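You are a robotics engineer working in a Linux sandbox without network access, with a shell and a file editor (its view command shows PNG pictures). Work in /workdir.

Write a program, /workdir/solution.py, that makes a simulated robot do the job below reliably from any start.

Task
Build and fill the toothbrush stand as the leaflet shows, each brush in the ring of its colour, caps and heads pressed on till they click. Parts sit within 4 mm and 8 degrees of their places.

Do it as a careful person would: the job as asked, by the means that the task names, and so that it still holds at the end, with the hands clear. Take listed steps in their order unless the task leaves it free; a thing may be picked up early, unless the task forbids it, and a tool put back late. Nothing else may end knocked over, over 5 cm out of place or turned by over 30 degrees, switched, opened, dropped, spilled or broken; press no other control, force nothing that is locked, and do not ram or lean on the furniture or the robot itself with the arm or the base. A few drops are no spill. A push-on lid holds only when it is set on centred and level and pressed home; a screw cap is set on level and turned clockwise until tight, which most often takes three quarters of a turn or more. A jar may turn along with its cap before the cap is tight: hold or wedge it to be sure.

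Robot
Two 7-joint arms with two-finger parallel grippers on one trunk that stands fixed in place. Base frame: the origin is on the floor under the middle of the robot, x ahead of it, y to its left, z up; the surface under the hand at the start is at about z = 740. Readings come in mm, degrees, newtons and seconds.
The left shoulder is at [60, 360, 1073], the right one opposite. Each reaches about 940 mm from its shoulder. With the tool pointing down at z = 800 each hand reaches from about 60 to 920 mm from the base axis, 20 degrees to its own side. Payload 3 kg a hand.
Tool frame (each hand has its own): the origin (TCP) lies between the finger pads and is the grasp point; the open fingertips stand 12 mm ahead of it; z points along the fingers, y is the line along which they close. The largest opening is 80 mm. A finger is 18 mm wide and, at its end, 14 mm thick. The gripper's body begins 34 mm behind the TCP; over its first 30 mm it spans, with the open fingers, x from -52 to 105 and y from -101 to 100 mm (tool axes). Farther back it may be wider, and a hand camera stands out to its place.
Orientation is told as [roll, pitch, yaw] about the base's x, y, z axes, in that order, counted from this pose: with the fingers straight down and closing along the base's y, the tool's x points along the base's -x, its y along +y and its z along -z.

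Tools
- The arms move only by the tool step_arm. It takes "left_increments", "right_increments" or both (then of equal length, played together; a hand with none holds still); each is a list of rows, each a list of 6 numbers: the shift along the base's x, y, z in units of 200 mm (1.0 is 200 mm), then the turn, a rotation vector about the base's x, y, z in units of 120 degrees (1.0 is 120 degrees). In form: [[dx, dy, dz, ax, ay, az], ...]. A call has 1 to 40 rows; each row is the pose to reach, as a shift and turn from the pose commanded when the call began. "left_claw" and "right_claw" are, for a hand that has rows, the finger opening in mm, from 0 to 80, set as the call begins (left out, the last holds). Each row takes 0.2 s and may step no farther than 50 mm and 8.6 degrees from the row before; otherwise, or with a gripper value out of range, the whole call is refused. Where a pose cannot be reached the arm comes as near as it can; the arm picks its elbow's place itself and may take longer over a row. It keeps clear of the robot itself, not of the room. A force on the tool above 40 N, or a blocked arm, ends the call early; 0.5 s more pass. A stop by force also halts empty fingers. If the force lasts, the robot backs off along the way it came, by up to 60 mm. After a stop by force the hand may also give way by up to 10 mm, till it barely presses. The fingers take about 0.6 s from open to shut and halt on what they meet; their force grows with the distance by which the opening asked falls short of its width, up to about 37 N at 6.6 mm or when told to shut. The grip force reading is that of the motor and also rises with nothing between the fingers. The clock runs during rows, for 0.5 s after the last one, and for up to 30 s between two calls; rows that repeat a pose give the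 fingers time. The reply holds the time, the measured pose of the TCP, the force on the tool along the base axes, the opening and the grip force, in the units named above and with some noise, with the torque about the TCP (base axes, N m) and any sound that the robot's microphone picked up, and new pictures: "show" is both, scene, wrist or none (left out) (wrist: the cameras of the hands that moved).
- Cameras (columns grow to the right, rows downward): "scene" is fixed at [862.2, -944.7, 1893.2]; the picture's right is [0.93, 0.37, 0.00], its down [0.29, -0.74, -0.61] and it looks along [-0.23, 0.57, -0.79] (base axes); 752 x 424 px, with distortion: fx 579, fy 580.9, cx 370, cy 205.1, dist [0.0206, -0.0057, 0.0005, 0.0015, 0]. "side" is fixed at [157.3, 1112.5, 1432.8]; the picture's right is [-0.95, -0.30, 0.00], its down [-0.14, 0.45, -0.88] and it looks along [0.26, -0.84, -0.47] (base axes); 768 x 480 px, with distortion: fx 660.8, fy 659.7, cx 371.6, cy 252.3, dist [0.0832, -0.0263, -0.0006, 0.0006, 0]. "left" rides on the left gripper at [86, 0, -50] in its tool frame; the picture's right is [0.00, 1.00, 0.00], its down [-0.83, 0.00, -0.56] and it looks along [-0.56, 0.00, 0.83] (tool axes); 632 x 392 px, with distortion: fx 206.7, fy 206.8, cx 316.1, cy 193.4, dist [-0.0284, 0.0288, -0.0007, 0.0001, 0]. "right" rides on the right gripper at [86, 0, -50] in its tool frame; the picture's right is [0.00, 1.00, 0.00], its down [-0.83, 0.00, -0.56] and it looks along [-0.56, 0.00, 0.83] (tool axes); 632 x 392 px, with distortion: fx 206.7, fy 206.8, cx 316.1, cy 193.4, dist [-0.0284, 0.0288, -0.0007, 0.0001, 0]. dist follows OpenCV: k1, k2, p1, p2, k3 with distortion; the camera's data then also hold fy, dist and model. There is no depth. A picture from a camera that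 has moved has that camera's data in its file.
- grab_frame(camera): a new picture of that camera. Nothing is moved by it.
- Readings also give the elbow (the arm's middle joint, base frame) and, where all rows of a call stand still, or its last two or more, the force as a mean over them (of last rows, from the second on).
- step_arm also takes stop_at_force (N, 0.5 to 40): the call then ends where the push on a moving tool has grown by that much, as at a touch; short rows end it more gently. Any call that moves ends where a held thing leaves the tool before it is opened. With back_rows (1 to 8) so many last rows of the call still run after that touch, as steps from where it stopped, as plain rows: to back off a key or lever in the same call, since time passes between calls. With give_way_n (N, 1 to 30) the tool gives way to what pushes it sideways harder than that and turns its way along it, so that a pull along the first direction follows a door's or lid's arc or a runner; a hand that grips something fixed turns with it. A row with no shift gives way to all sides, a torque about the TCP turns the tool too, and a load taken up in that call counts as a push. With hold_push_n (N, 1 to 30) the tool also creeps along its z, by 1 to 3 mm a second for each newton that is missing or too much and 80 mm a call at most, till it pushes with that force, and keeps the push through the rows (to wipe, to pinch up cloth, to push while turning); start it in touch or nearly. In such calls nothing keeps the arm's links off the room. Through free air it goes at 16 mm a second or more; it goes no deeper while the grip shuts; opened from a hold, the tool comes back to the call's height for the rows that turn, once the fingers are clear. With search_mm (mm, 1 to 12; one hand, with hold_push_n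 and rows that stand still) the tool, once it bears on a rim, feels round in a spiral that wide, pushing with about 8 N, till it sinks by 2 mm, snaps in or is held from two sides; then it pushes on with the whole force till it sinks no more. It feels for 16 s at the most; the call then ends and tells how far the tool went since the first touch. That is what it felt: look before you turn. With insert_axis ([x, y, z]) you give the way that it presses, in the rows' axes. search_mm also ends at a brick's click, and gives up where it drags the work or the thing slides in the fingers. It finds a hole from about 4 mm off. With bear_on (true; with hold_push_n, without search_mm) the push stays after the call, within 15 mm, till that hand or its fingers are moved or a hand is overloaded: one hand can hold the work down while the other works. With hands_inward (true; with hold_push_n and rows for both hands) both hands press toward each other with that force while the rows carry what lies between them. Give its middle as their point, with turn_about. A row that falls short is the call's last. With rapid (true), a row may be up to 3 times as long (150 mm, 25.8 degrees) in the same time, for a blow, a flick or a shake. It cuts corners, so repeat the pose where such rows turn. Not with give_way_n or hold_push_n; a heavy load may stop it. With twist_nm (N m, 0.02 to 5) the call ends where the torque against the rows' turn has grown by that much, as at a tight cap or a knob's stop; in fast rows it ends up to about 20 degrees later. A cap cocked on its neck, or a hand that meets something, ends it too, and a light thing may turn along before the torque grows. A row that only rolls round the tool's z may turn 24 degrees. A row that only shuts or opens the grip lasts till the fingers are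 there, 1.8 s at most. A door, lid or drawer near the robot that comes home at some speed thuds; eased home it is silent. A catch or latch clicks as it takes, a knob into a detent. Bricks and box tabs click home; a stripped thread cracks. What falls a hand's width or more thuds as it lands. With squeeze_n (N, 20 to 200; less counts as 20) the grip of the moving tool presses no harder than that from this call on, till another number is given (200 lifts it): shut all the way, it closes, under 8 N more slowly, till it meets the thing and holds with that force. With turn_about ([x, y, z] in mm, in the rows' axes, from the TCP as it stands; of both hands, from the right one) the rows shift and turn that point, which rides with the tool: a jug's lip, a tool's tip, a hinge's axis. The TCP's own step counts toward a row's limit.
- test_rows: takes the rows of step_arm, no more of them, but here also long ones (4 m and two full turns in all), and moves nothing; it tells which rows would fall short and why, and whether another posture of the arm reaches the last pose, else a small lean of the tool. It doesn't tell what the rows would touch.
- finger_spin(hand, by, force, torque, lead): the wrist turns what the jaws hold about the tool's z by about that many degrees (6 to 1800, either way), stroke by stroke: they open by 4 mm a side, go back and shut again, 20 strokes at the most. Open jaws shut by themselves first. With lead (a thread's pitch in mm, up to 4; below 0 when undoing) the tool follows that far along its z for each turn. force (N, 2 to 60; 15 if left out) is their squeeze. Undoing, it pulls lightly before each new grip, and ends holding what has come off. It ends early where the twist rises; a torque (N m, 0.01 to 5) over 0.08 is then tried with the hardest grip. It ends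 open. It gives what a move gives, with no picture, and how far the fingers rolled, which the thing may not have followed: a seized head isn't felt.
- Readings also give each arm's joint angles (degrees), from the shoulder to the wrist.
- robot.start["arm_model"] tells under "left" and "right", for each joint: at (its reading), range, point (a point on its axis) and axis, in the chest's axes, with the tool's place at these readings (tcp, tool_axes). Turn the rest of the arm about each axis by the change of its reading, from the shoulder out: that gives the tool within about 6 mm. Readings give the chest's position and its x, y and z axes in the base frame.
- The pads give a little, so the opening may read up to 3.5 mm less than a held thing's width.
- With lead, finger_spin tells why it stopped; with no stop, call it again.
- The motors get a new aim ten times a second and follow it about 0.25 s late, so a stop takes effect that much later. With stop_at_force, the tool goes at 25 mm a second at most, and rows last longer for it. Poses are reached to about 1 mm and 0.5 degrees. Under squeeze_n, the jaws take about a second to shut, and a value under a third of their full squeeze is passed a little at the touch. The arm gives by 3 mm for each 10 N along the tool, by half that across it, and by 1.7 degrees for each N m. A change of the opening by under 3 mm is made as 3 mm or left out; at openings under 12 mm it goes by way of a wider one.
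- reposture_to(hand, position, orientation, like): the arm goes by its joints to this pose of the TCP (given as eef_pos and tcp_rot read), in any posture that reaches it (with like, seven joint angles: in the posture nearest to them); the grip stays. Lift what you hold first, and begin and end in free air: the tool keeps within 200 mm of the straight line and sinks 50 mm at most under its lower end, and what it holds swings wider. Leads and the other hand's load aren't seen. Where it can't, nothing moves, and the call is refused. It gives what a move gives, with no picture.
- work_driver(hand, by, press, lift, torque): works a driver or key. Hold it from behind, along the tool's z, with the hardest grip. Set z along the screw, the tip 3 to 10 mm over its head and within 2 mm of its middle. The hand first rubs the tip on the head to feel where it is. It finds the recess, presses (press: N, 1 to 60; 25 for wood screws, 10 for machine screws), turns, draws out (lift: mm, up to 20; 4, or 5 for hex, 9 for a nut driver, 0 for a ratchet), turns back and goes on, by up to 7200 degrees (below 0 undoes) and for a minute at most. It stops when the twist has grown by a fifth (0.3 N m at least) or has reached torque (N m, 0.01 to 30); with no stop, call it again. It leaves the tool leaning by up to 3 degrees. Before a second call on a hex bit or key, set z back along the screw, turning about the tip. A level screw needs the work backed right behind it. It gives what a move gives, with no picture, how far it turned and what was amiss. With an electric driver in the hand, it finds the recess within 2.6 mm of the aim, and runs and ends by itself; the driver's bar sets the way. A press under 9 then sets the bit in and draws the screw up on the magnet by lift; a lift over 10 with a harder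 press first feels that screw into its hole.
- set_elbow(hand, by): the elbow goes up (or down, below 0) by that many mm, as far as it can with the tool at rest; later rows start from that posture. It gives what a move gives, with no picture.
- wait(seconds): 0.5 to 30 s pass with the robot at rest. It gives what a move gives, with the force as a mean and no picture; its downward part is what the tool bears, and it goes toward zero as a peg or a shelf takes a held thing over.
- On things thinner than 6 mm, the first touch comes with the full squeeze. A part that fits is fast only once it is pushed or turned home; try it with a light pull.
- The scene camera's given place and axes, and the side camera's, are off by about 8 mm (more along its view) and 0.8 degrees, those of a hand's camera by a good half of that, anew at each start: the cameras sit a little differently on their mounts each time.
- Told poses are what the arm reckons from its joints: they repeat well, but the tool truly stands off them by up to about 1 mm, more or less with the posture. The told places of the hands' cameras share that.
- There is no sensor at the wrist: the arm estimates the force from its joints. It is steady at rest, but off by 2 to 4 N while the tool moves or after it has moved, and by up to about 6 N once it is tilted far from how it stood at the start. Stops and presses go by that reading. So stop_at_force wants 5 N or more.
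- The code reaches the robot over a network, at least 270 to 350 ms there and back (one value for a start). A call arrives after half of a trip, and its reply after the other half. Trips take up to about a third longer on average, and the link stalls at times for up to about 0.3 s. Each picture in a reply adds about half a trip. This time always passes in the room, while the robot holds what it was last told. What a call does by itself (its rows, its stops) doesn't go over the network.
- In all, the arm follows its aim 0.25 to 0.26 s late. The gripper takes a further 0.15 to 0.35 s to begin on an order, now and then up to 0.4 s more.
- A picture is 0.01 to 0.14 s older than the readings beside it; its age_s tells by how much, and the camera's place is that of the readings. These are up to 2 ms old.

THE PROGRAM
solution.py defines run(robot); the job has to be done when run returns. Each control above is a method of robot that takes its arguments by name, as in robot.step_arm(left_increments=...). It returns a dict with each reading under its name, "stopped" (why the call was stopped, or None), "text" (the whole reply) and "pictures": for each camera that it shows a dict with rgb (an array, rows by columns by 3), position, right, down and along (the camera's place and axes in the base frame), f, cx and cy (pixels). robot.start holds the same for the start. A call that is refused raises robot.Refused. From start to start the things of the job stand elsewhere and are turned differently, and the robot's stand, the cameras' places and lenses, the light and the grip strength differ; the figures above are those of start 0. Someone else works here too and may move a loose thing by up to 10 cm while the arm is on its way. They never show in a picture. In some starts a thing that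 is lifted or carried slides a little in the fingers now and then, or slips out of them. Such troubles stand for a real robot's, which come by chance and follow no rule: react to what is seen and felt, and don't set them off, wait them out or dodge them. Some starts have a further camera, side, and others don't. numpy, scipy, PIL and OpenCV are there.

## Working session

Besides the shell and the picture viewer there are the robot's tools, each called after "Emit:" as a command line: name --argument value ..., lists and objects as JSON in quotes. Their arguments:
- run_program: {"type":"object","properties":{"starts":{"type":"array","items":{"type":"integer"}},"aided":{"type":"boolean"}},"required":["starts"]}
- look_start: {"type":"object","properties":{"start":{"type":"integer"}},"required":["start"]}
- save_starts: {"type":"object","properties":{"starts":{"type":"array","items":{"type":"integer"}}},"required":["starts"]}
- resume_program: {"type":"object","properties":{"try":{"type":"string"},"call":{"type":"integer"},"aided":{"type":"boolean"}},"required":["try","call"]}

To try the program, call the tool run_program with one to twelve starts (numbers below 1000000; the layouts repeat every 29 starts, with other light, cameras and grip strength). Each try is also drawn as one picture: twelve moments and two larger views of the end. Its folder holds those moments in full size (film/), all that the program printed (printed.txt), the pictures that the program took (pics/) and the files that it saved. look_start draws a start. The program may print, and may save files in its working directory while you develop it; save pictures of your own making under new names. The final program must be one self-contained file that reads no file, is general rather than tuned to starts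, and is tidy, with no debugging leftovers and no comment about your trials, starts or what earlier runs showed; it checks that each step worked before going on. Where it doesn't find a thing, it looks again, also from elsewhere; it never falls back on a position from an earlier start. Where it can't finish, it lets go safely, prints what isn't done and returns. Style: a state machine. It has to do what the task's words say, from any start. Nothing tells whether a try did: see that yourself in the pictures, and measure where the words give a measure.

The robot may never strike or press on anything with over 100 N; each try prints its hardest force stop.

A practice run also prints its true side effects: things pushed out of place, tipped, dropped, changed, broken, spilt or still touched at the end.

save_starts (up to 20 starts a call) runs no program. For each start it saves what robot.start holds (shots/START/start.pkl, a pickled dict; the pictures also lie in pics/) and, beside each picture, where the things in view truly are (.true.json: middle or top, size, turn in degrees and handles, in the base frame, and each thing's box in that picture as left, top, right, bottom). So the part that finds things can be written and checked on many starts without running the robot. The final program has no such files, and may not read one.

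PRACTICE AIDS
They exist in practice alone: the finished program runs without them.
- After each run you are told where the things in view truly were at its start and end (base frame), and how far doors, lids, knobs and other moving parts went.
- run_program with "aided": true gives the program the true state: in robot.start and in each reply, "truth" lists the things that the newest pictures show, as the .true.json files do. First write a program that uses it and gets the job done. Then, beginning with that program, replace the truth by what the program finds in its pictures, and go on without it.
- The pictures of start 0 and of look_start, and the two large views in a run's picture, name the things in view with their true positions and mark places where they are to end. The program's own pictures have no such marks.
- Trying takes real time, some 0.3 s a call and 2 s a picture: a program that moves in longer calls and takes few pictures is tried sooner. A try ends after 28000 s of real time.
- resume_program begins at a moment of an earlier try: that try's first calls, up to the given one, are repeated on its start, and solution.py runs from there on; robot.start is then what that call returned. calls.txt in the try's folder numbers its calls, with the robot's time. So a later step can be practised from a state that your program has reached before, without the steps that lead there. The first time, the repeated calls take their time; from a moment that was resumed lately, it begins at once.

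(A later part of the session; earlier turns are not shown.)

Emit:
run_program --starts '[100,101,102,103,104,105,106,107,108,109,110,111]' --aided true

```text
start 100: the program ran to its end; ended at 285 s after 138 calls; force stops 0; side effects: none; picture: runs/008_start100/film.png
truly, at the start (base frame, mm): bamboo base middle [675.0, -23.0, 753.0], turned 178.0 degrees; side board middle [606.0, 294.0, 784.0], turned -114.0 degrees; rinsing cup middle [634.0, 508.0, 775.0], turned 4.0 degrees; side board middle [581.0, 239.0, 784.0], turned -114.0 degrees; rinsing cup middle [604.0, 409.0, 775.0], turned -96.0 degrees; brush shelf middle [780.0, 292.0, 762.0], turned -96.0 degrees; pink brush handle middle [736.0, -270.0, 810.0], turned -86.0 degrees; green brush handle middle [728.0, -170.0, 810.0], turned -86.0 degrees; blue brush handle middle [739.0, -320.0, 810.0], turned -86.0 degrees; orange brush handle middle [732.0, -220.0, 810.0], turned -86.0 degrees; toothpaste dispenser middle [462.0, -16.0, 789.0], turned 129.0 degrees; sand timer middle [543.0, -172.0, 774.0], turned 30.0 degrees; pin cap middle [472.0, 135.0, 747.0], turned -75.0 degrees; pin cap middle [606.0, 135.0, 747.0], turned -11.0 degrees; pink brush head middle [682.0, -224.0, 778.0], turned -86.0 degrees; green brush head middle [689.0, -323.0, 778.0], turned -86.0 degrees
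truly, at the end (base frame, mm): bamboo base middle [675.0, -23.0, 753.0], turned 178.0 degrees; side board middle [605.0, 294.0, 784.0], turned -114.0 degrees; rinsing cup middle [677.0, 587.0, 775.0], turned 4.0 degrees; side board middle [581.0, 239.0, 784.0], turned -114.0 degrees; rinsing cup middle [603.0, 409.0, 775.0], turned -96.0 degrees; brush shelf middle [780.0, 292.0, 762.0], turned -96.0 degrees; pink brush handle middle [735.0, -270.0, 810.0], turned -85.0 degrees; green brush handle middle [729.0, -169.0, 810.0], turned -86.0 degrees; blue brush handle middle [740.0, -320.0, 810.0], turned -86.0 degrees; orange brush handle middle [731.0, -220.0, 810.0], turned -86.0 degrees; toothpaste dispenser middle [463.0, -15.0, 789.0], turned 129.0 degrees; sand timer middle [545.0, -171.0, 774.0], turned 30.0 degrees; pin cap middle [472.0, 134.0, 747.0], turned -75.0 degrees; pin cap middle [606.0, 135.0, 747.0], turned -11.0 degrees; pink brush head middle [682.0, -224.0, 778.0], turned -86.0 degrees; green brush head middle [689.0, -323.0, 778.0], turned -86.0 degrees
. -220.  980.] err [ 0.4  0.2 -0.3] [ 0.09  0.11 -0.3 ] F [-1.2, 0.8, 0.3] w 40.2 0.0 t 236.7 
pre r [ 736. -270.  980.] err [ 0.5  0.5 -0.2] [ 0.09  0.11 -0.3 ] F [0.6, 1.5, 0.8] w 40.2 0.1 t 238.1 
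go r [ 736. -270.  894.] err [ 1.   0.2 -0.1] [ 0.09  0.11 -0.3 ] F [-0.8, -0.2, 0.8] w 40.2 0.0 t 240.3 
at r [ 736. -270.  844.] err [ 0.7 -0.6 -0.2] [-0.01  0.1  -0.3 ] F [-1.2, 0.6, 0.9] w 40.2 0.0 t 243.2 {'stop_at_force': 10}
go r [ 736. -270.  844.] err [ 0.7 -0.6 -0.1] [-0.01  0.1  -0.3 ] F [-1.0, 0.4, 0.8] w 25.0 34.8 t 245.6 
go r [ 736. -270. 1000.] err [ 0.7 -0.1 -0.2] [ 0.09  0.11 -0.3 ] F [1.3, 1.1, -1.7] w 25.0 34.9 t 247.5 
go r [ 618.  -60. 1000.] err [ 0.7  0.  -0.6] [ 0.09  0.11 -0.3 ] F [1.5, 1.4, -1.4] w 25.0 35.8 t 249.7 
go r [ 736. -270. 1000.] err [ 0.8 -0.4 -0.1] [ 0.09  0.11 -0.3 ] F [-1.0, 1.1, -0.8] w 25.0 34.8 t 252.2 
go r [ 736. -270.  869.] err [ 0.2  0.2 -0.4] [-0.01  0.1  -0.3 ] F [-0.4, 2.6, 0.0] w 25.0 34.9 t 253.8 
go r [ 736. -270.  842.] err [1.  0.4 1.8] [-0.01  0.1  -0.3 ] F [-0.4, 0.9, 4.0] w 25.0 35.1 t 256.7 {'stop_at_force': 6}
go r [ 736. -270.  842.] err [ 0.2 -0.3 -0.1] [-0.01  0.1  -0.3 ] F [-0.2, 1.3, 0.7] w 40.2 0.2 t 258.6 
go r [ 736. -270.  980.] err [ 0.1  0.  -0.3] [-0.01  0.1  -0.3 ] F [-0.9, 0.8, -0.8] w 40.2 0.0 t 260.2 
pre r [ 739. -320.  980.] err [ 1.  -0.1  0.1] [-0.01  0.1  -0.3 ] F [-1.8, 1.6, 0.3] w 40.2 0.0 t 262.4 
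go r [ 739. -320.  894.] err [ 1.1  0.4 -0.2] [-0.01  0.1  -0.3 ] F [-0.8, 0.7, -1.6] w 40.2 0.2 t 264.0 
at r [ 739. -320.  844.] err [ 1.   1.2 -0.3] [-0.01  0.1  -0.3 ] F [-1.0, 1.2, 0.5] w 40.2 0.0 t 266.9 {'stop_at_force': 10}
go r [ 739. -320.  844.] err [ 1.   1.2 -0.1] [-0.01  0.1  -0.3 ] F [-0.9, 1.2, 0.5] w 25.0 34.9 t 269.3 
go r [ 739. -320. 1000.] err [ 0.9  0.8 -0.2] [-0.01  0.1  -0.3 ] F [0.1, 1.3, -2.0] w 25.0 35.0 t 271.3 
go r [ 619.5  -60.  1000. ] err [1.5 1.3 0.1] [-0.01  0.1  -0.3 ] F [0.4, 0.9, -0.6] w 25.0 35.2 t 273.9 
go r [ 739. -320. 1000.] err [ 1.1  0.  -0.5] [-0.01  0.1  -0.3 ] F [-1.5, 0.9, -1.0] w 25.0 34.8 t 276.5 
go r [ 739. -320.  869.] err [ 0.8  0.8 -0.1] [-0.01  0.1  -0.3 ] F [-0.5, 0.1, -0.8] w 25.0 34.9 t 278.2 
go r [ 739. -320.  842.] err [1.4 0.8 1.7] [-0.01  0.1  -0.3 ] F [-1.4, 0.7, 3.5] w 25.0 35.5 t 281.0 {'stop_at_force': 6}
go r [ 739. -320.  842.] err [ 1.3  0.7 -0.4] [-0.01  0.1  -0.3 ] F [-0.6, 1.1, 1.0] w 40.2 0.1 t 283.1 
go r [ 739. -320.  980.] err [ 0.9  1.  -0.5] [-0.01  0.1  -0.3 ] F [0.8, 1.8, -2.0] w 40.2 0.1 t 284.7

start 101: the program ran to its end; ended at 324 s after 158 calls; force stops 0; side effects: none; picture: runs/008_start101/film.png
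truly, at the start (base frame, mm): bamboo base middle [509.0, -2.0, 753.0], turned -95.0 degrees; side board middle [448.0, 316.0, 784.0], turned -91.0 degrees; rinsing cup middle [353.0, -109.0, 775.0], turned -109.0 degrees; side board middle [447.0, 256.0, 784.0], turned -91.0 degrees; rinsing cup middle [359.0, 184.0, 775.0], turned 112.0 degrees; brush shelf middle [603.0, 304.0, 762.0], turned -81.0 degrees; pink brush handle middle [646.0, -354.0, 810.0], turned -92.0 degrees; green brush handle middle [649.0, -254.0, 810.0], turned -92.0 degrees; blue brush handle middle [644.0, -404.0, 810.0], turned -92.0 degrees; orange brush handle middle [647.0, -304.0, 810.0], turned -92.0 degrees; toothpaste dispenser middle [361.0, -436.0, 789.0], turned -74.0 degrees; sand timer middle [388.0, -254.0, 774.0], turned 40.0 degrees; pin cap middle [399.0, 110.0, 747.0], turned -92.0 degrees; pin cap middle [503.0, 389.0, 747.0], turned -61.0 degrees; pink brush head middle [597.0, -302.0, 778.0], turned -92.0 degrees; green brush head middle [594.0, -402.0, 778.0], turned -92.0 degrees
truly, at the end (base frame, mm): bamboo base middle [509.0, -2.0, 753.0], turned -95.0 degrees; side board middle [448.0, 316.0, 784.0], turned -91.0 degrees; rinsing cup middle [318.0, -161.0, 775.0], turned -111.0 degrees; side board middle [447.0, 256.0, 784.0], turned -91.0 degrees; rinsing cup middle [356.0, 184.0, 775.0], turned 112.0 degrees; brush shelf middle [603.0, 304.0, 762.0], turned -82.0 degrees; pink brush handle middle [646.0, -353.0, 810.0], turned -86.0 degrees; green brush handle middle [649.0, -254.0, 810.0], turned -87.0 degrees; blue brush handle middle [644.0, -403.0, 810.0], turned -92.0 degrees; orange brush handle middle [648.0, -304.0, 810.0], turned -92.0 degrees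; toothpaste dispenser middle [361.0, -436.0, 789.0], turned -74.0 degrees; sand timer middle [388.0, -253.0, 774.0], turned 40.0 degrees; pin cap middle [400.0, 110.0, 747.0], turned -90.0 degrees; pin cap middle [503.0, 389.0, 747.0], turned -61.0 degrees; pink brush head middle [597.0, -302.0, 778.0], turned -92.0 degrees; green brush head middle [594.0, -402.0, 778.0], turned -92.0 degrees
 0.09 0.1 ] F [-0.8, -1.2, -0.8] w 39.9 0.1 t 279.8 {'stop_at_force': 10}
go r [ 644. -404.  844.] err [0.3 1.  0. ] [ 0.2  -0.01  0.1 ] F [-0.8, -0.8, -0.2] w 25.1 39.3 t 282.2 
go r [ 644. -404. 1000.] err [-0.4  0.9 -0.1] [ 0.2  -0.01  0.1 ] F [-0.5, -1.0, -1.9] w 25.1 39.0 t 284.0 
go r [ 572.  -60. 1000.] err [ 0.2  0.3 -0.4] [ 0.2  -0.01  0.1 ] F [-2.0, -1.0, -1.1] w 25.1 39.1 t 287.3 
go r [ 644. -404. 1000.] err [-0.6  0.6 -0.2] [ 0.2  -0.01  0.1 ] F [-0.7, -0.8, -2.0] w 25.1 39.0 t 290.7 
go r [ 644. -404.  869.] err [-0.2  0.6 -0.8] [ 0.2  -0.01  0.1 ] F [-1.4, 0.8, -2.0] w 25.1 38.8 t 292.3 
go r [ 644. -404.  842.] err [0.4 0.6 1.9] [ 0.2  -0.01  0.1 ] F [-0.8, 0.1, 0.8] w 25.1 38.8 t 295.3 {'stop_at_force': 6}
     {'stopped': "stopped in row 7 (right hand): the force on the tool changed by as much as was asked; the commanded pose now lies on the row's line, as far along as the tool got"}
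go r [ 644.4 -403.4  843.9] err [-0.5  0.2  0. ] [ 0.2  -0.01  0.1 ] F [-1.7, 1.6, -0.5] w 39.9 0.0 t 297.3 
go r [ 644. -404.  980.] err [-1.   0.6  0.1] [ 0.2  -0.01  0.1 ] F [-1.3, -1.0, -1.3] w 39.9 0.1 t 298.9 
pre r [ 361. -436.  980.] err [-0.6  0.  -0.1] [ 0.1  0.2 -0.1] F [0.4, 0.6, -0.8] w 50.2 0.0 t 301.4 
go r [ 361. -436.  878.] err [-1.8  0.3  0.4] [ 0.2  0.1 -0.1] F [-2.2, -0.9, 1.4] w 50.2 0.0 t 302.9 
at r [ 361. -436.  828.] err [-0.4  0.1 -0.6] [ 0.2  0.1 -0.1] F [-1.0, -2.5, 0.6] w 50.2 0.0 t 305.7 {'stop_at_force': 10}
go r [ 361. -436.  828.] err [-0.6  0.2 -0.4] [ 0.2  0.1 -0.1] F [-1.3, -2.3, 0.7] w 29.7 39.3 t 308.1 
go r [ 361. -436. 1000.] err [-1.   0.5  0.2] [ 0.2  0.1 -0.1] F [-0.6, -0.3, -3.3] w 29.7 38.6 t 309.9 
go r [ 430.5  -60.  1000. ] err [-1.3  0.1  0.4] [ 0.1  0.1 -0.1] F [-0.8, -1.0, -1.3] w 29.7 39.2 t 312.7 
go r [ 361. -436. 1000.] err [-1.   0.2 -0.1] [ 0.2 -0.  -0.1] F [-1.6, 2.0, -1.7] w 29.7 39.2 t 315.5 
go r [ 361. -436.  853.] err [-1.4  0.3  0.3] [ 0.2  0.1 -0.1] F [-2.5, 1.0, -0.6] w 29.7 39.1 t 317.3 
go r [ 361. -436.  826.] err [0.3 0.  1.6] [ 0.1  0.1 -0.1] F [-2.2, -3.1, -0.7] w 29.7 39.1 t 320.4 {'stop_at_force': 6}
     {'stopped': "stopped in row 7 (right hand): the force on the tool changed by as much as was asked; the commanded pose now lies on the row's line, as far along as the tool got"}
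go r [ 361.3 -436.   827.6] err [-0.9  0.6  0.3] [ 0.1  0.1 -0.1] F [-2.1, -2.7, -0.8] w 49.8 0.1 t 322.4 
go r [ 361. -436.  980.] err [-1.1  0.5  0.6] [ 0.1 -0.1 -0.1] F [-2.1, 0.7, -2.8] w 49.8 0.0 t 324.0

start 102: the program ran to its end; ended at 240 s after 118 calls; force stops 0; side effects: none; picture: runs/008_start102/film.png
truly, at the start (base frame, mm): bamboo base middle [698.0, -125.0, 753.0], turned -85.0 degrees; side board middle [650.0, 184.0, 784.0], turned -90.0 degrees; rinsing cup middle [449.0, 129.0, 775.0], turned 60.0 degrees; side board middle [650.0, 124.0, 784.0], turned -90.0 degrees; rinsing cup middle [486.0, 38.0, 775.0], turned -151.0 degrees; brush shelf middle [739.0, 265.0, 762.0], turned -88.0 degrees; pink brush handle middle [801.0, -458.0, 810.0], turned -97.0 degrees; green brush handle middle [814.0, -359.0, 810.0], turned -97.0 degrees; blue brush handle middle [795.0, -508.0, 810.0], turned -97.0 degrees; orange brush handle middle [808.0, -409.0, 810.0], turned -97.0 degrees; toothpaste dispenser middle [490.0, -131.0, 789.0], turned 166.0 degrees; sand timer middle [619.0, -392.0, 774.0], turned -30.0 degrees; pin cap middle [523.0, 252.0, 747.0], turned -31.0 degrees; pin cap middle [568.0, 205.0, 747.0], turned -114.0 degrees; pink brush head middle [758.0, -402.0, 778.0], turned -97.0 degrees; green brush head middle [745.0, -502.0, 778.0], turned -97.0 degrees
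truly, at the end (base frame, mm): bamboo base middle [698.0, -125.0, 753.0], turned -85.0 degrees; side board middle [650.0, 184.0, 784.0], turned -90.0 degrees; rinsing cup middle [449.0, 129.0, 775.0], turned 60.0 degrees; side board middle [650.0, 124.0, 784.0], turned -90.0 degrees; rinsing cup middle [487.0, 38.0, 775.0], turned -151.0 degrees; brush shelf middle [738.0, 265.0, 762.0], turned -89.0 degrees; pink brush handle middle [801.0, -458.0, 810.0], turned -97.0 degrees; green brush handle middle [814.0, -359.0, 810.0], turned -97.0 degrees; blue brush handle middle [795.0, -508.0, 810.0], turned -97.0 degrees; orange brush handle middle [808.0, -409.0, 810.0], turned -97.0 degrees; toothpaste dispenser middle [490.0, -131.0, 789.0], turned 166.0 degrees; sand timer middle [619.0, -391.0, 774.0], turned -30.0 degrees; pin cap middle [523.0, 252.0, 747.0], turned -31.0 degrees; pin cap middle [568.0, 204.0, 747.0], turned -114.0 degrees; pink brush head middle [758.0, -402.0, 778.0], turned -97.0 degrees; green brush head middle [745.0, -502.0, 778.0], turned -97.0 degrees
 err [ 0.8 -1.4  0.5] [-0.1 -0.1 -0.2] F [0.4, 1.0, 0.8] w 49.9 0.0 t 192.2 
go r [ 490. -131.  878.] err [ 0.4 -0.4  0.2] [-0.1 -0.1 -0.2] F [0.5, 0.7, 0.2] w 49.9 0.1 t 194.6 
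at r [ 490. -131.  828.] err [ 0.5 -0.3 -0.2] [-0.1 -0.1 -0.2] F [-0.6, -0.1, 0.0] w 49.9 0.1 t 197.4 {'stop_at_force': 10}
go r [ 490. -131.  828.] err [ 0.5 -0.4 -0.1] [-0.2 -0.1 -0.2] F [-0.7, -0.1, -0.2] w 29.8 38.1 t 200.1 
go r [ 490. -131. 1000.] err [-0.2 -0.6  0.2] [-0.1 -0.1 -0.2] F [0.6, -0.4, -1.0] w 29.8 38.1 t 201.9 
go r [ 495.  -60. 1000.] err [ 0.3 -0.4 -0.1] [-0.1 -0.1 -0.2] F [0.5, 1.0, 0.3] w 29.8 37.8 t 203.3 
go r [ 490. -131. 1000.] err [ 0.  -0.5  0.2] [-0.2 -0.1 -0.2] F [-0.4, 1.0, -0.4] w 29.8 37.4 t 204.9 
go r [ 490. -131.  853.] err [-0.2 -0.3 -0.2] [-0.1 -0.1 -0.1] F [0.7, 0.0, 0.2] w 29.8 37.8 t 206.8 
go r [ 490. -131.  826.] err [ 0.4 -0.3  1.9] [-0.1 -0.1 -0.2] F [0.8, 0.4, 1.4] w 29.8 38.2 t 209.9 {'stop_at_force': 6}
     {'stopped': "stopped in row 7 (right hand): the force on the tool changed by as much as was asked; the commanded pose now lies on the row's line, as far along as the tool got"}
go r [ 490.4 -131.3  827.9] err [0. 0. 0.] [-0.1 -0.1 -0.2] F [0.9, 0.2, 0.9] w 49.8 0.2 t 211.9 
go r [ 490. -131.  980.] err [-0.2 -0.1  0.2] [-0.1 -0.2 -0.2] F [-0.9, 0.6, 0.1] w 49.8 0.0 t 213.7 
pre r [ 619. -392.  980.] err [-0.3  1.2 -0.1] [-0.1 -0.1 -0.2] F [0.1, -0.2, -0.2] w 44.8 0.2 t 216.7 
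go r [ 619. -392.  852.] err [-0.1  0.4 -0.6] [-0.1 -0.1 -0.2] F [-0.3, -0.4, 0.6] w 44.8 0.0 t 219.1 
at r [ 619. -392.  802.] err [-0.3 -0.1  0. ] [-0.1 -0.1 -0.2] F [0.2, -1.0, 0.0] w 44.8 0.1 t 221.9 {'stop_at_force': 10}
go r [ 619. -392.  802.] err [-0.3 -0.2  0.2] [-0.1 -0.1 -0.2] F [0.0, -0.9, -0.2] w 22.6 38.6 t 224.3 
go r [ 619. -392. 1000.] err [-0.4  0.7  0.2] [-0.1 -0.1 -0.2] F [0.2, 0.1, -0.9] w 22.6 37.7 t 226.4 
go r [ 559.5  -60.  1000. ] err [-0.3  0.6 -0.2] [-0.1 -0.1 -0.2] F [-0.9, -0.6, -0.5] w 22.6 38.0 t 229.0 
go r [ 619. -392. 1000.] err [ 0.2 -0.3 -0.2] [-0.1 -0.1 -0.2] F [-1.5, 0.4, -0.8] w 22.6 37.9 t 231.8 
go r [ 619. -392.  827.] err [-0.6  0.2  0.2] [-0.1 -0.1 -0.2] F [-0.4, 0.7, -0.3] w 22.6 38.4 t 233.6 
go r [ 619. -392.  800.] err [0.3 0.4 2. ] [-0.2 -0.2 -0.2] F [0.9, 0.5, 3.9] w 22.6 38.0 t 236.4 {'stop_at_force': 6}
go r [ 619. -392.  800.] err [ 0.1 -0.3 -0.1] [-0.2 -0.2 -0.2] F [1.2, -0.5, 0.9] w 44.6 0.0 t 238.4 
go r [ 619. -392.  980.] err [-0.4 -0.1 -0.1] [-0.2 -0.2 -0.2] F [0.5, -0.5, -1.8] w 44.6 0.0 t 240.1

start 103: the program crashed; ended at 33 s after 16 calls; force stops 0; side effects: none; picture: runs/008_start103/film.png
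truly, at the start (base frame, mm): bamboo base middle [487.0, 18.0, 753.0], turned -4.0 degrees; side board middle [553.0, 268.0, 784.0], turned -93.0 degrees; rinsing cup middle [697.0, 71.0, 775.0], turned -77.0 degrees; side board middle [550.0, 208.0, 784.0], turned -93.0 degrees; rinsing cup middle [439.0, 277.0, 775.0], turned 24.0 degrees; brush shelf middle [680.0, 361.0, 762.0], turned -99.0 degrees; pink brush handle middle [725.0, -320.0, 810.0], turned -80.0 degrees; green brush handle middle [709.0, -221.0, 810.0], turned -80.0 degrees; blue brush handle middle [734.0, -369.0, 810.0], turned -80.0 degrees; orange brush handle middle [717.0, -270.0, 810.0], turned -80.0 degrees; toothpaste dispenser middle [466.0, -271.0, 789.0], turned -125.0 degrees; sand timer middle [581.0, -120.0, 774.0], turned 156.0 degrees; pin cap middle [391.0, 141.0, 747.0], turned -53.0 degrees; pin cap middle [766.0, 165.0, 747.0], turned -144.0 degrees; pink brush head middle [667.0, -279.0, 778.0], turned -80.0 degrees; green brush head middle [684.0, -377.0, 778.0], turned -80.0 degrees
truly, at the end (base frame, mm): bamboo base middle [487.0, 18.0, 753.0], turned -4.0 degrees; side board middle [553.0, 268.0, 784.0], turned -93.0 degrees; rinsing cup middle [697.0, 71.0, 775.0], turned -77.0 degrees; side board middle [550.0, 208.0, 784.0], turned -93.0 degrees; rinsing cup middle [439.0, 277.0, 775.0], turned 24.0 degrees; brush shelf middle [684.0, 360.0, 762.0], turned -99.0 degrees; pink brush handle middle [725.0, -320.0, 810.0], turned -80.0 degrees; green brush handle middle [709.0, -221.0, 810.0], turned -80.0 degrees; blue brush handle middle [734.0, -369.0, 810.0], turned -80.0 degrees; orange brush handle middle [717.0, -270.0, 810.0], turned -80.0 degrees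; toothpaste dispenser middle [466.0, -271.0, 789.0], turned -125.0 degrees; sand timer middle [581.0, -120.0, 774.0], turned 156.0 degrees; pin cap middle [391.0, 141.0, 747.0], turned -53.0 degrees; pin cap middle [766.0, 165.0, 747.0], turned -144.0 degrees; pink brush head middle [667.0, -279.0, 778.0], turned -80.0 degrees; green brush head middle [684.0, -377.0, 778.0], turned -80.0 degrees
   0.1 ] F [0.3, 0.5, 0.8] w 70.0 0.0 t 23.2 
at l [680. 361. 768.] err [-0.2 -0.3 -0.2] [-0.02 -0.1   0.1 ] F [0.2, -0.3, -0.1] w 70.0 0.0 t 26.0 {'stop_at_force': 10}
go l [680. 361. 768.] err [-0.3 -0.1 -0.1] [-0.02 -0.1   0.1 ] F [-0.6, -0.1, 0.8] w 43.4 28.8 t 28.4 
go l [ 680.  361. 1000.] err [   0.    -0.4 -103.2] [-0.18  0.13  0.1 ] F [0.1, -1.2, 0.3] w 0.0 20.7 t 29.9 
     {'stopped': 'stopped in row 4 (left hand): the held thing left the tool; the commanded pose is now the measured one'}
EVENT lost brush shelf t: 29.9
left_eef_pos: [680.0, 360.6, 896.8]
left_tcp_rot: [-0.1, -0.2, -98.9]
left_wrist_force: [0.1, -1.2, 0.3]
left_moment: [0.18, 0.06, 0.15]
left_width: 0.0
left_grasp_force: 20.7
left_joint angles: [6.6, 25.1, -7.1, 111.4, 4.6, 43.9, -102.1]
left_elbow: [268.0, 346.0, 1325.1]
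right_eef_pos: [399.7, -519.7, 1049.6]
right_tcp_rot: [0.2, 0.0, 0.0]
right_wrist_force: [0.1, -0.4, 0.0]
right_moment: [-0.03, 0.01, 0.01]
right_width: 80.0
right_grasp_force: 0.0
right_joint angles: [-10.0, -30.1, -14.6, 150.9, -8.3, 58.8, -18.4]
right_elbow: [-32.1, -364.9, 1386.0]
left joints allow a turn about the tool's z of: [140.0, -250.0]
chest position: [-0.2, -0.0, 1073.0]
chest axes: [[1.0, 0.0001, 0.0], [-0.0001, 1.0, 0.0], [0.0, 0.0, 1.0]]
stopped in row 4 (left hand): the held thing left the tool; the commanded pose is now the measured one
Traceback (most recent call last):
  File "solution.py", line 43, in run
    try: job(x,robot)
         ~~~^^^^^^^^^
  File "solution.py", line 81, in job
    print('EVENT lost',t['name'],r['text']); robot.wait(seconds=2); r=x.snap('scene','lost'); x.snap(h,'lost'); print('   ->',[q for q in r['truth'] if q['name']==t['name']])
                                                                      ~~~~~~^^^^^^^^^^^^^^^^
  File "solution.py", line 35, in snap
    r=s.r.grab_frame(camera=c); s.keep(tag,c,r['pictures'][c]); return r
                                ~~~~~~^^^^^^^^^^^^^^^^^^^^^^^^
  File "solution.py", line 33, in keep
    s.D.append(dict(tag=tag,hand=h,pic=pic,pos=r[h+'_eef_pos'],rot=r[h+'_tcp_rot'],q=r[h+'_joint angles'],w=r[h+'_width'],all={k:v for k,v in r.items() if k not in('pictures','text')}))
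                                               ~^^^^^^^^^^^^^^
KeyError: 'scene_eef_pos'

start 104: the program ran to its end; ended at 213 s after 98 calls; force stops 0; side effects: none; picture: runs/008_start104/film.png
truly, at the start (base frame, mm): bamboo base middle [652.0, 15.0, 753.0], turned -74.0 degrees; side board middle [649.0, 361.0, 784.0], turned -87.0 degrees; rinsing cup middle [558.0, 268.0, 775.0], turned 142.0 degrees; side board middle [652.0, 302.0, 784.0], turned -87.0 degrees; rinsing cup middle [494.0, 420.0, 775.0], turned 86.0 degrees; brush shelf middle [803.0, 401.0, 762.0], turned -78.0 degrees; pink brush handle middle [782.0, -321.0, 810.0], turned -93.0 degrees; green brush handle middle [787.0, -221.0, 810.0], turned -93.0 degrees; blue brush handle middle [779.0, -371.0, 810.0], turned -93.0 degrees; orange brush handle middle [784.0, -271.0, 810.0], turned -93.0 degrees; toothpaste dispenser middle [533.0, -341.0, 789.0], turned 32.0 degrees; sand timer middle [506.0, -281.0, 774.0], turned 78.0 degrees; pin cap middle [455.0, 285.0, 747.0], turned 23.0 degrees; pin cap middle [567.0, 392.0, 747.0], turned -107.0 degrees; pink brush head middle [734.0, -269.0, 778.0], turned -93.0 degrees; green brush head middle [729.0, -369.0, 778.0], turned -93.0 degrees
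truly, at the end (base frame, mm): bamboo base middle [652.0, 15.0, 753.0], turned -74.0 degrees; side board middle [649.0, 361.0, 784.0], turned -87.0 degrees; rinsing cup middle [558.0, 269.0, 775.0], turned 142.0 degrees; side board middle [653.0, 301.0, 784.0], turned -87.0 degrees; rinsing cup middle [495.0, 420.0, 775.0], turned 86.0 degrees; brush shelf middle [803.0, 401.0, 762.0], turned -78.0 degrees; pink brush handle middle [782.0, -321.0, 810.0], turned -93.0 degrees; green brush handle middle [787.0, -221.0, 810.0], turned -93.0 degrees; blue brush handle middle [779.0, -371.0, 810.0], turned -93.0 degrees; orange brush handle middle [784.0, -271.0, 810.0], turned -93.0 degrees; toothpaste dispenser middle [533.0, -341.0, 789.0], turned 32.0 degrees; sand timer middle [507.0, -287.0, 774.0], turned 77.0 degrees; pin cap middle [442.0, 220.0, 747.0], turned 22.0 degrees; pin cap middle [567.0, 392.0, 747.0], turned -107.0 degrees; pink brush head middle [734.0, -269.0, 778.0], turned -93.0 degrees; green brush head middle [729.0, -369.0, 778.0], turned -93.0 degrees
 [-0.9 -0.9  0.4] [ 0.  -0.1  0. ] F [-0.5, 0.7, -1.1] w 45.0 0.0 t 164.2 
go r [ 506. -281.  852.] err [-0.5 -0.1 -0.8] [ 0.  -0.1  0. ] F [-0.3, -1.4, 0.1] w 45.0 0.0 t 166.6 
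at r [ 506. -281.  802.] err [-0.8  0.1  0.9] [-0.1 -0.2 -0. ] F [0.7, -0.1, 2.2] w 45.0 0.0 t 169.6 {'stop_at_force': 10}
go r [ 506. -281.  802.] err [-0.7 -0.2  0.8] [-0.2  0.1 -0.1] F [0.9, 0.3, 1.5] w 22.8 24.9 t 172.2 
go r [ 506. -281. 1000.] err [-1.7  0.2  0.3] [-0.1 -0.2 -0.1] F [0.6, -1.2, -1.0] w 22.8 24.6 t 174.3 
go r [ 503.  -60. 1000.] err [-1.6 -0.1  0.1] [-0.  -0.2 -0.1] F [0.5, -0.7, 0.0] w 22.8 24.9 t 176.4 
go r [ 506. -281. 1000.] err [-1.7 -0.1  0. ] [-0.1 -0.2 -0.1] F [0.5, -0.5, -0.2] w 22.8 24.5 t 178.5 
go r [ 506. -281.  827.] err [-1.2 -0.3 -0.1] [-0.1 -0.2 -0.1] F [-0.4, 0.2, -0.3] w 22.8 25.3 t 180.4 
go r [ 506. -281.  800.] err [-0.5  0.   2.8] [-0.2 -0.2 -0.1] F [0.6, 0.0, -0.1] w 22.8 24.7 t 183.6 {'stop_at_force': 6}
     {'stopped': "stopped in row 7 (right hand): the force on the tool changed by as much as was asked; the commanded pose now lies on the row's line, as far along as the tool got"}
go r [ 505.5 -281.   802.8] err [-0.2  0.  -0.1] [-0.2 -0.2 -0.1] F [0.6, 0.3, -0.6] w 44.7 0.1 t 185.7 
go r [ 506. -281.  980.] err [-0.6  0.4 -0.7] [-0.2 -0.3 -0.1] F [0.9, -0.5, 0.0] w 44.7 0.2 t 187.4 
pre r [ 533. -341.  980.] err [-0.7 -0.4  0. ] [ 0.   0.  -0.1] F [1.8, 0.2, -0.1] w 49.7 0.0 t 189.0 
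go r [ 533. -341.  878.] err [-0.2  0.6 -0.4] [ 0.   0.  -0.1] F [-0.4, -1.3, -0.6] w 49.7 0.0 t 190.6 
at r [ 533. -341.  828.] err [-0.2  0.2 -0.5] [ 0.   0.  -0.1] F [0.4, -0.3, 0.0] w 49.7 0.0 t 193.5 {'stop_at_force': 10}
go r [ 533. -341.  828.] err [-0.2  0.2 -0.4] [ 0.   0.  -0.1] F [0.4, -0.3, 0.0] w 30.0 24.5 t 196.0 
go r [ 533. -341. 1000.] err [-0.9 -0.4  0.1] [ 0.   0.  -0.1] F [0.5, -1.2, -0.7] w 30.0 24.7 t 197.9 
go r [ 516.5  -60.  1000. ] err [-0.5  0.1  0. ] [-0.  -0.1 -0.1] F [-0.4, -0.5, -0.5] w 30.0 25.0 t 200.4 
go r [ 533. -341. 1000.] err [0.1 0.5 0. ] [ 0.   0.  -0.1] F [0.7, 0.4, -1.3] w 30.0 25.4 t 203.7 
go r [ 533. -341.  853.] err [-0.5  0.3 -0.7] [ 0.   0.  -0.1] F [-0.3, 1.1, 0.1] w 30.0 25.5 t 205.6 
go r [ 533. -341.  826.] err [0.3 0.2 1.6] [-0.  -0.1 -0.1] F [-0.9, -0.8, 4.0] w 30.0 24.9 t 208.5 {'stop_at_force': 6}
go r [ 533. -341.  826.] err [0.3 0.1 1.6] [-0.  -0.1 -0.1] F [0.0, -0.6, 0.5] w 50.1 0.1 t 211.0 
go r [ 533. -341.  980.] err [-0.3  1.  -1.1] [-0.1  0.  -0.1] F [0.3, 0.6, -1.1] w 50.1 0.1 t 212.8

start 105: the program ran to its end; ended at 352 s after 166 calls; force stops 0; side effects: none; picture: runs/008_start105/film.png
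truly, at the start (base frame, mm): bamboo base middle [574.0, 8.0, 753.0], turned 171.0 degrees; side board middle [589.0, 400.0, 784.0], turned -118.0 degrees; rinsing cup middle [491.0, 186.0, 775.0], turned -110.0 degrees; side board middle [561.0, 347.0, 784.0], turned -118.0 degrees; rinsing cup middle [453.0, 329.0, 775.0], turned -102.0 degrees; brush shelf middle [715.0, 342.0, 762.0], turned -87.0 degrees; pink brush handle middle [665.0, -279.0, 810.0], turned -91.0 degrees; green brush handle middle [667.0, -179.0, 810.0], turned -91.0 degrees; blue brush handle middle [665.0, -329.0, 810.0], turned -91.0 degrees; orange brush handle middle [666.0, -229.0, 810.0], turned -91.0 degrees; toothpaste dispenser middle [471.0, -212.0, 789.0], turned -16.0 degrees; sand timer middle [531.0, -123.0, 774.0], turned -21.0 degrees; pin cap middle [500.0, 599.0, 747.0], turned -118.0 degrees; pin cap middle [496.0, 496.0, 747.0], turned -52.0 degrees; pink brush head middle [616.0, -228.0, 778.0], turned -91.0 degrees; green brush head middle [614.0, -328.0, 778.0], turned -91.0 degrees
truly, at the end (base frame, mm): bamboo base middle [574.0, 8.0, 753.0], turned 171.0 degrees; side board middle [589.0, 400.0, 784.0], turned -119.0 degrees; rinsing cup middle [491.0, 186.0, 775.0], turned -110.0 degrees; side board middle [561.0, 347.0, 784.0], turned -118.0 degrees; rinsing cup middle [452.0, 329.0, 775.0], turned -102.0 degrees; brush shelf middle [715.0, 342.0, 762.0], turned -87.0 degrees; pink brush handle middle [665.0, -279.0, 810.0], turned -91.0 degrees; green brush handle middle [668.0, -179.0, 810.0], turned -92.0 degrees; blue brush handle middle [664.0, -329.0, 810.0], turned -91.0 degrees; orange brush handle middle [666.0, -229.0, 810.0], turned -91.0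 degrees; toothpaste dispenser middle [471.0, -212.0, 789.0], turned -16.0 degrees; sand timer middle [531.0, -123.0, 774.0], turned -21.0 degrees; pin cap middle [501.0, 599.0, 747.0], turned -118.0 degrees; pin cap middle [496.0, 496.0, 747.0], turned -52.0 degrees; pink brush head middle [616.0, -228.0, 778.0], turned -91.0 degrees; green brush head middle [614.0, -328.0, 778.0], turned -91.0 degrees
 w 40.0 0.0 t 307.0 
at r [ 665. -279.  844.] err [-0.3 -0.7  0.4] [0.1 0.1 0.1] F [0.7, -1.4, -0.8] w 40.0 0.0 t 309.9 {'stop_at_force': 10}
go r [ 665. -279.  844.] err [-0.3 -0.7  0.7] [ 0.1  0.1 -0. ] F [0.8, -1.1, 0.2] w 25.0 25.0 t 312.3 
go r [ 665. -279. 1000.] err [-0.4 -0.6  0.9] [ 0.1 -0.  -0. ] F [-0.4, -0.7, -1.1] w 25.0 24.5 t 314.3 
go r [ 582.5  -60.  1000. ] err [-0.3  0.2 -0.6] [0.1 0.1 0.1] F [1.8, -2.1, -1.4] w 25.0 25.1 t 316.6 
go r [ 665. -279. 1000.] err [-0.7 -0.7  0.3] [ 0.1  0.1 -0. ] F [2.1, 0.3, -0.8] w 25.0 24.8 t 318.9 
go r [ 665. -279.  869.] err [-0.6 -1.1  0.2] [0.1 0.1 0.1] F [2.0, 0.1, -0.6] w 25.0 25.1 t 320.6 
go r [ 665. -279.  842.] err [ 0.3 -0.8  2.6] [ 0.1  0.1 -0. ] F [0.0, 0.2, 1.1] w 25.0 25.6 t 323.9 {'stop_at_force': 6}
     {'stopped': "stopped in row 7 (right hand): the force on the tool changed by as much as was asked; the commanded pose now lies on the row's line, as far along as the tool got"}
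go r [ 665.3 -279.8  844.6] err [0.  0.  0.1] [0.1 0.1 0.1] F [0.0, 0.3, 0.9] w 40.0 0.1 t 325.9 
go r [ 665. -279.  980.] err [-0.8  0.2  0.2] [ 0.1  0.1 -0. ] F [0.9, -0.9, 0.0] w 40.0 0.0 t 327.6 
pre r [ 665. -329.  980.] err [-1.4  0.4  0.2] [ 0.2 -0.   0.1] F [0.4, 0.7, -0.3] w 40.0 0.1 t 328.9 
go r [ 665. -329.  894.] err [-0.7  0.   0. ] [0.1 0.1 0.1] F [-0.7, 0.4, 1.3] w 40.0 0.1 t 330.4 
at r [ 665. -329.  844.] err [-0.3  0.3 -0.1] [0.1 0.1 0.1] F [1.8, -1.1, 0.7] w 40.0 0.0 t 333.3 {'stop_at_force': 10}
go r [ 665. -329.  844.] err [-0.2  0.3  0.1] [0.  0.  0.1] F [1.6, -1.2, 0.7] w 25.2 25.2 t 335.7 
go r [ 665. -329. 1000.] err [-1.1  0.   0.5] [ 0.1 -0.  -0. ] F [-0.2, -1.8, -0.2] w 25.2 24.5 t 337.6 
go r [ 582.5  -60.  1000. ] err [-0.4  0.5 -0.2] [0.1 0.1 0.1] F [0.2, -0.8, -0.8] w 25.2 25.2 t 340.2 
go r [ 665. -329. 1000.] err [-0.9 -0.3 -0.4] [ 0.1  0.1 -0. ] F [0.6, -0.2, -1.1] w 25.2 25.4 t 342.8 
go r [ 665. -329.  869.] err [-0.5  0.   0.1] [ 0.1 -0.   0.1] F [0.7, -1.0, 0.0] w 25.2 25.2 t 344.6 
go r [ 665. -329.  842.] err [-0.5  0.   2.4] [0.  0.1 0.1] F [0.5, 0.9, 1.4] w 25.2 25.0 t 347.8 {'stop_at_force': 6}
     {'stopped': "stopped in row 7 (right hand): the force on the tool changed by as much as was asked; the commanded pose now lies on the row's line, as far along as the tool got"}
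go r [ 664.5 -329.   844.4] err [0.1 0.  0.1] [0.  0.1 0.1] F [0.6, 1.1, 1.2] w 40.2 0.0 t 349.9 
go r [ 665. -329.  980.] err [-0.2  0.1 -0.7] [ 0.   0.1 -0. ] F [0.6, 0.0, -0.7] w 40.2 0.1 t 351.6

start 106: the program ran to its end; ended at 298 s after 150 calls; force stops 1, the hardest at 57 N; side effects: none; picture: runs/008_start106/film.png
truly, at the start (base frame, mm): bamboo base middle [709.0, -100.0, 753.0], turned -110.0 degrees; side board middle [617.0, 165.0, 784.0], turned -84.0 degrees; rinsing cup middle [517.0, 120.0, 775.0], turned 89.0 degrees; side board middle [623.0, 106.0, 784.0], turned -84.0 degrees; rinsing cup middle [589.0, 265.0, 775.0], turned 123.0 degrees; brush shelf middle [741.0, 210.0, 762.0], turned -85.0 degrees; pink brush handle middle [725.0, -477.0, 810.0], turned -87.0 degrees; green brush handle middle [720.0, -377.0, 810.0], turned -87.0 degrees; blue brush handle middle [727.0, -527.0, 810.0], turned -87.0 degrees; orange brush handle middle [723.0, -427.0, 810.0], turned -87.0 degrees; toothpaste dispenser middle [514.0, -48.0, 789.0], turned -110.0 degrees; sand timer middle [577.0, -324.0, 774.0], turned 132.0 degrees; pin cap middle [508.0, 205.0, 747.0], turned -49.0 degrees; pin cap middle [608.0, 352.0, 747.0], turned 18.0 degrees; pink brush head middle [672.0, -429.0, 778.0], turned -87.0 degrees; green brush head middle [677.0, -529.0, 778.0], turned -87.0 degrees
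truly, at the end (base frame, mm): bamboo base middle [709.0, -100.0, 753.0], turned -110.0 degrees; side board middle [618.0, 167.0, 784.0], turned -84.0 degrees; rinsing cup middle [519.0, 120.0, 775.0], turned 89.0 degrees; side board middle [624.0, 107.0, 784.0], turned -84.0 degrees; rinsing cup middle [590.0, 265.0, 775.0], turned 123.0 degrees; brush shelf middle [741.0, 210.0, 762.0], turned -85.0 degrees; pink brush handle middle [726.0, -477.0, 810.0], turned -87.0 degrees; green brush handle middle [721.0, -377.0, 810.0], turned -88.0 degrees; blue brush handle middle [727.0, -527.0, 810.0], turned -87.0 degrees; orange brush handle middle [722.0, -427.0, 810.0], turned -87.0 degrees; toothpaste dispenser middle [514.0, -48.0, 789.0], turned -110.0 degrees; sand timer middle [577.0, -325.0, 774.0], turned 132.0 degrees; pin cap middle [508.0, 205.0, 747.0], turned -49.0 degrees; pin cap middle [608.0, 352.0, 747.0], turned 18.0 degrees; pink brush head middle [672.0, -429.0, 778.0], turned -87.0 degrees; green brush head middle [677.0, -529.0, 778.0], turned -87.0 degrees
[ 723. -427.  980.] err [ 0.2 -0.1 -0.4] [-0.09 -0.2  -0.  ] F [1.4, -0.6, -0.7] w 40.0 0.1 t 249.2 
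pre r [ 725. -477.  980.] err [-0.5  0.9  0. ] [ 0.01 -0.1   0.  ] F [-0.1, 0.2, -0.5] w 40.0 0.1 t 250.4 
go r [ 725. -477.  894.] err [-0.2 -0.1  0.1] [-0.09 -0.2  -0.  ] F [1.6, 1.1, 0.1] w 40.0 0.0 t 251.9 
at r [ 725. -477.  844.] err [-0.2  0.2 -0.3] [-0.09 -0.2  -0.  ] F [0.2, -0.1, -0.4] w 40.0 0.2 t 254.8 {'stop_at_force': 10}
go r [ 725. -477.  844.] err [-0.3  0.2 -0.2] [-0.09 -0.2  -0.  ] F [0.3, -0.1, -0.3] w 25.2 35.9 t 257.2 
go r [ 725. -477. 1000.] err [-0.8  0.3 -0.2] [-0.09 -0.2  -0.  ] F [2.0, 1.3, 0.1] w 25.2 36.0 t 259.0 
go r [ 612.5  -60.  1000. ] err [-0.7  0.6 -0.5] [-0.19 -0.21 -0.  ] F [1.2, -0.2, -0.7] w 25.2 35.6 t 262.1 
go r [ 725. -477. 1000.] err [-0.2 -0.5  0.3] [-0.09 -0.2  -0.1 ] F [0.7, 1.0, -1.0] w 25.2 36.1 t 265.2 
go r [ 725. -477.  869.] err [-0.2  0.2 -0.9] [-0.09 -0.11 -0.  ] F [0.9, 0.5, -1.4] w 25.2 35.4 t 266.8 
go r [ 725. -477.  842.] err [0.4 0.1 1.8] [-0.09 -0.2  -0.  ] F [-0.3, 0.6, 2.0] w 25.2 36.1 t 269.5 {'stop_at_force': 6}
go r [ 725. -477.  842.] err [0.  0.1 0. ] [-0.09 -0.2  -0.  ] F [1.5, 0.0, -0.9] w 40.0 0.1 t 271.5 
go r [ 725. -477.  980.] err [-0.6 -0.4 -0.3] [-0.09 -0.2  -0.1 ] F [0.3, 0.3, -0.8] w 40.0 0.0 t 273.1 
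pre r [ 727. -527.  980.] err [-0.5  0.5  0.2] [ 0.01 -0.2  -0.  ] F [0.6, 1.3, 0.1] w 40.0 0.1 t 274.2 
go r [ 727. -527.  894.] err [-0.5  0.2  0.1] [-0.18 -0.31 -0.  ] F [-0.1, 0.8, 0.0] w 40.0 0.1 t 275.6 
at r [ 727. -527.  844.] err [0.  0.3 0.5] [-0.18 -0.31 -0.  ] F [0.8, 1.4, 0.9] w 40.0 0.0 t 278.4 {'stop_at_force': 10}
go r [ 727. -527.  844.] err [-0.1  0.4  0.4] [-0.09 -0.2  -0.  ] F [0.9, 1.5, 0.7] w 25.2 35.7 t 280.7 
go r [ 727. -527. 1000.] err [-0.6  0.   0.3] [-0.09 -0.2  -0.  ] F [0.8, 0.2, -1.0] w 25.2 35.9 t 282.5 
go r [ 613.5  -60.  1000. ] err [-0.3  0.4 -0.3] [-0.19 -0.21 -0.  ] F [1.2, -0.2, -0.7] w 25.2 35.5 t 285.9 
go r [ 727. -527. 1000.] err [ 0.5  1.  -0.2] [-0.09 -0.2  -0.  ] F [1.0, 0.3, -0.8] w 25.2 36.0 t 289.8 
go r [ 727. -527.  869.] err [-0.3  1.  -0.3] [-0.09 -0.2  -0.  ] F [0.3, -0.2, -1.4] w 25.2 35.8 t 292.1 
go r [ 727. -527.  842.] err [0.3 0.  2.3] [-0.09 -0.2  -0.  ] F [0.0, -0.8, 1.7] w 25.2 35.8 t 294.8 {'stop_at_force': 6}
go r [ 727. -527.  842.] err [0.  0.1 0. ] [-0.09 -0.2  -0.  ] F [0.0, -1.1, 0.8] w 40.0 0.1 t 296.8 
go r [ 727. -527.  980.] err [-0.9  0.1 -0.4] [-0.09 -0.2  -0.  ] F [0.0, -0.1, -1.0] w 40.0 0.1 t 298.4

start 107: the program ran to its end; ended at 211 s after 99 calls; force stops 0; side effects: none; picture: runs/008_start107/film.png
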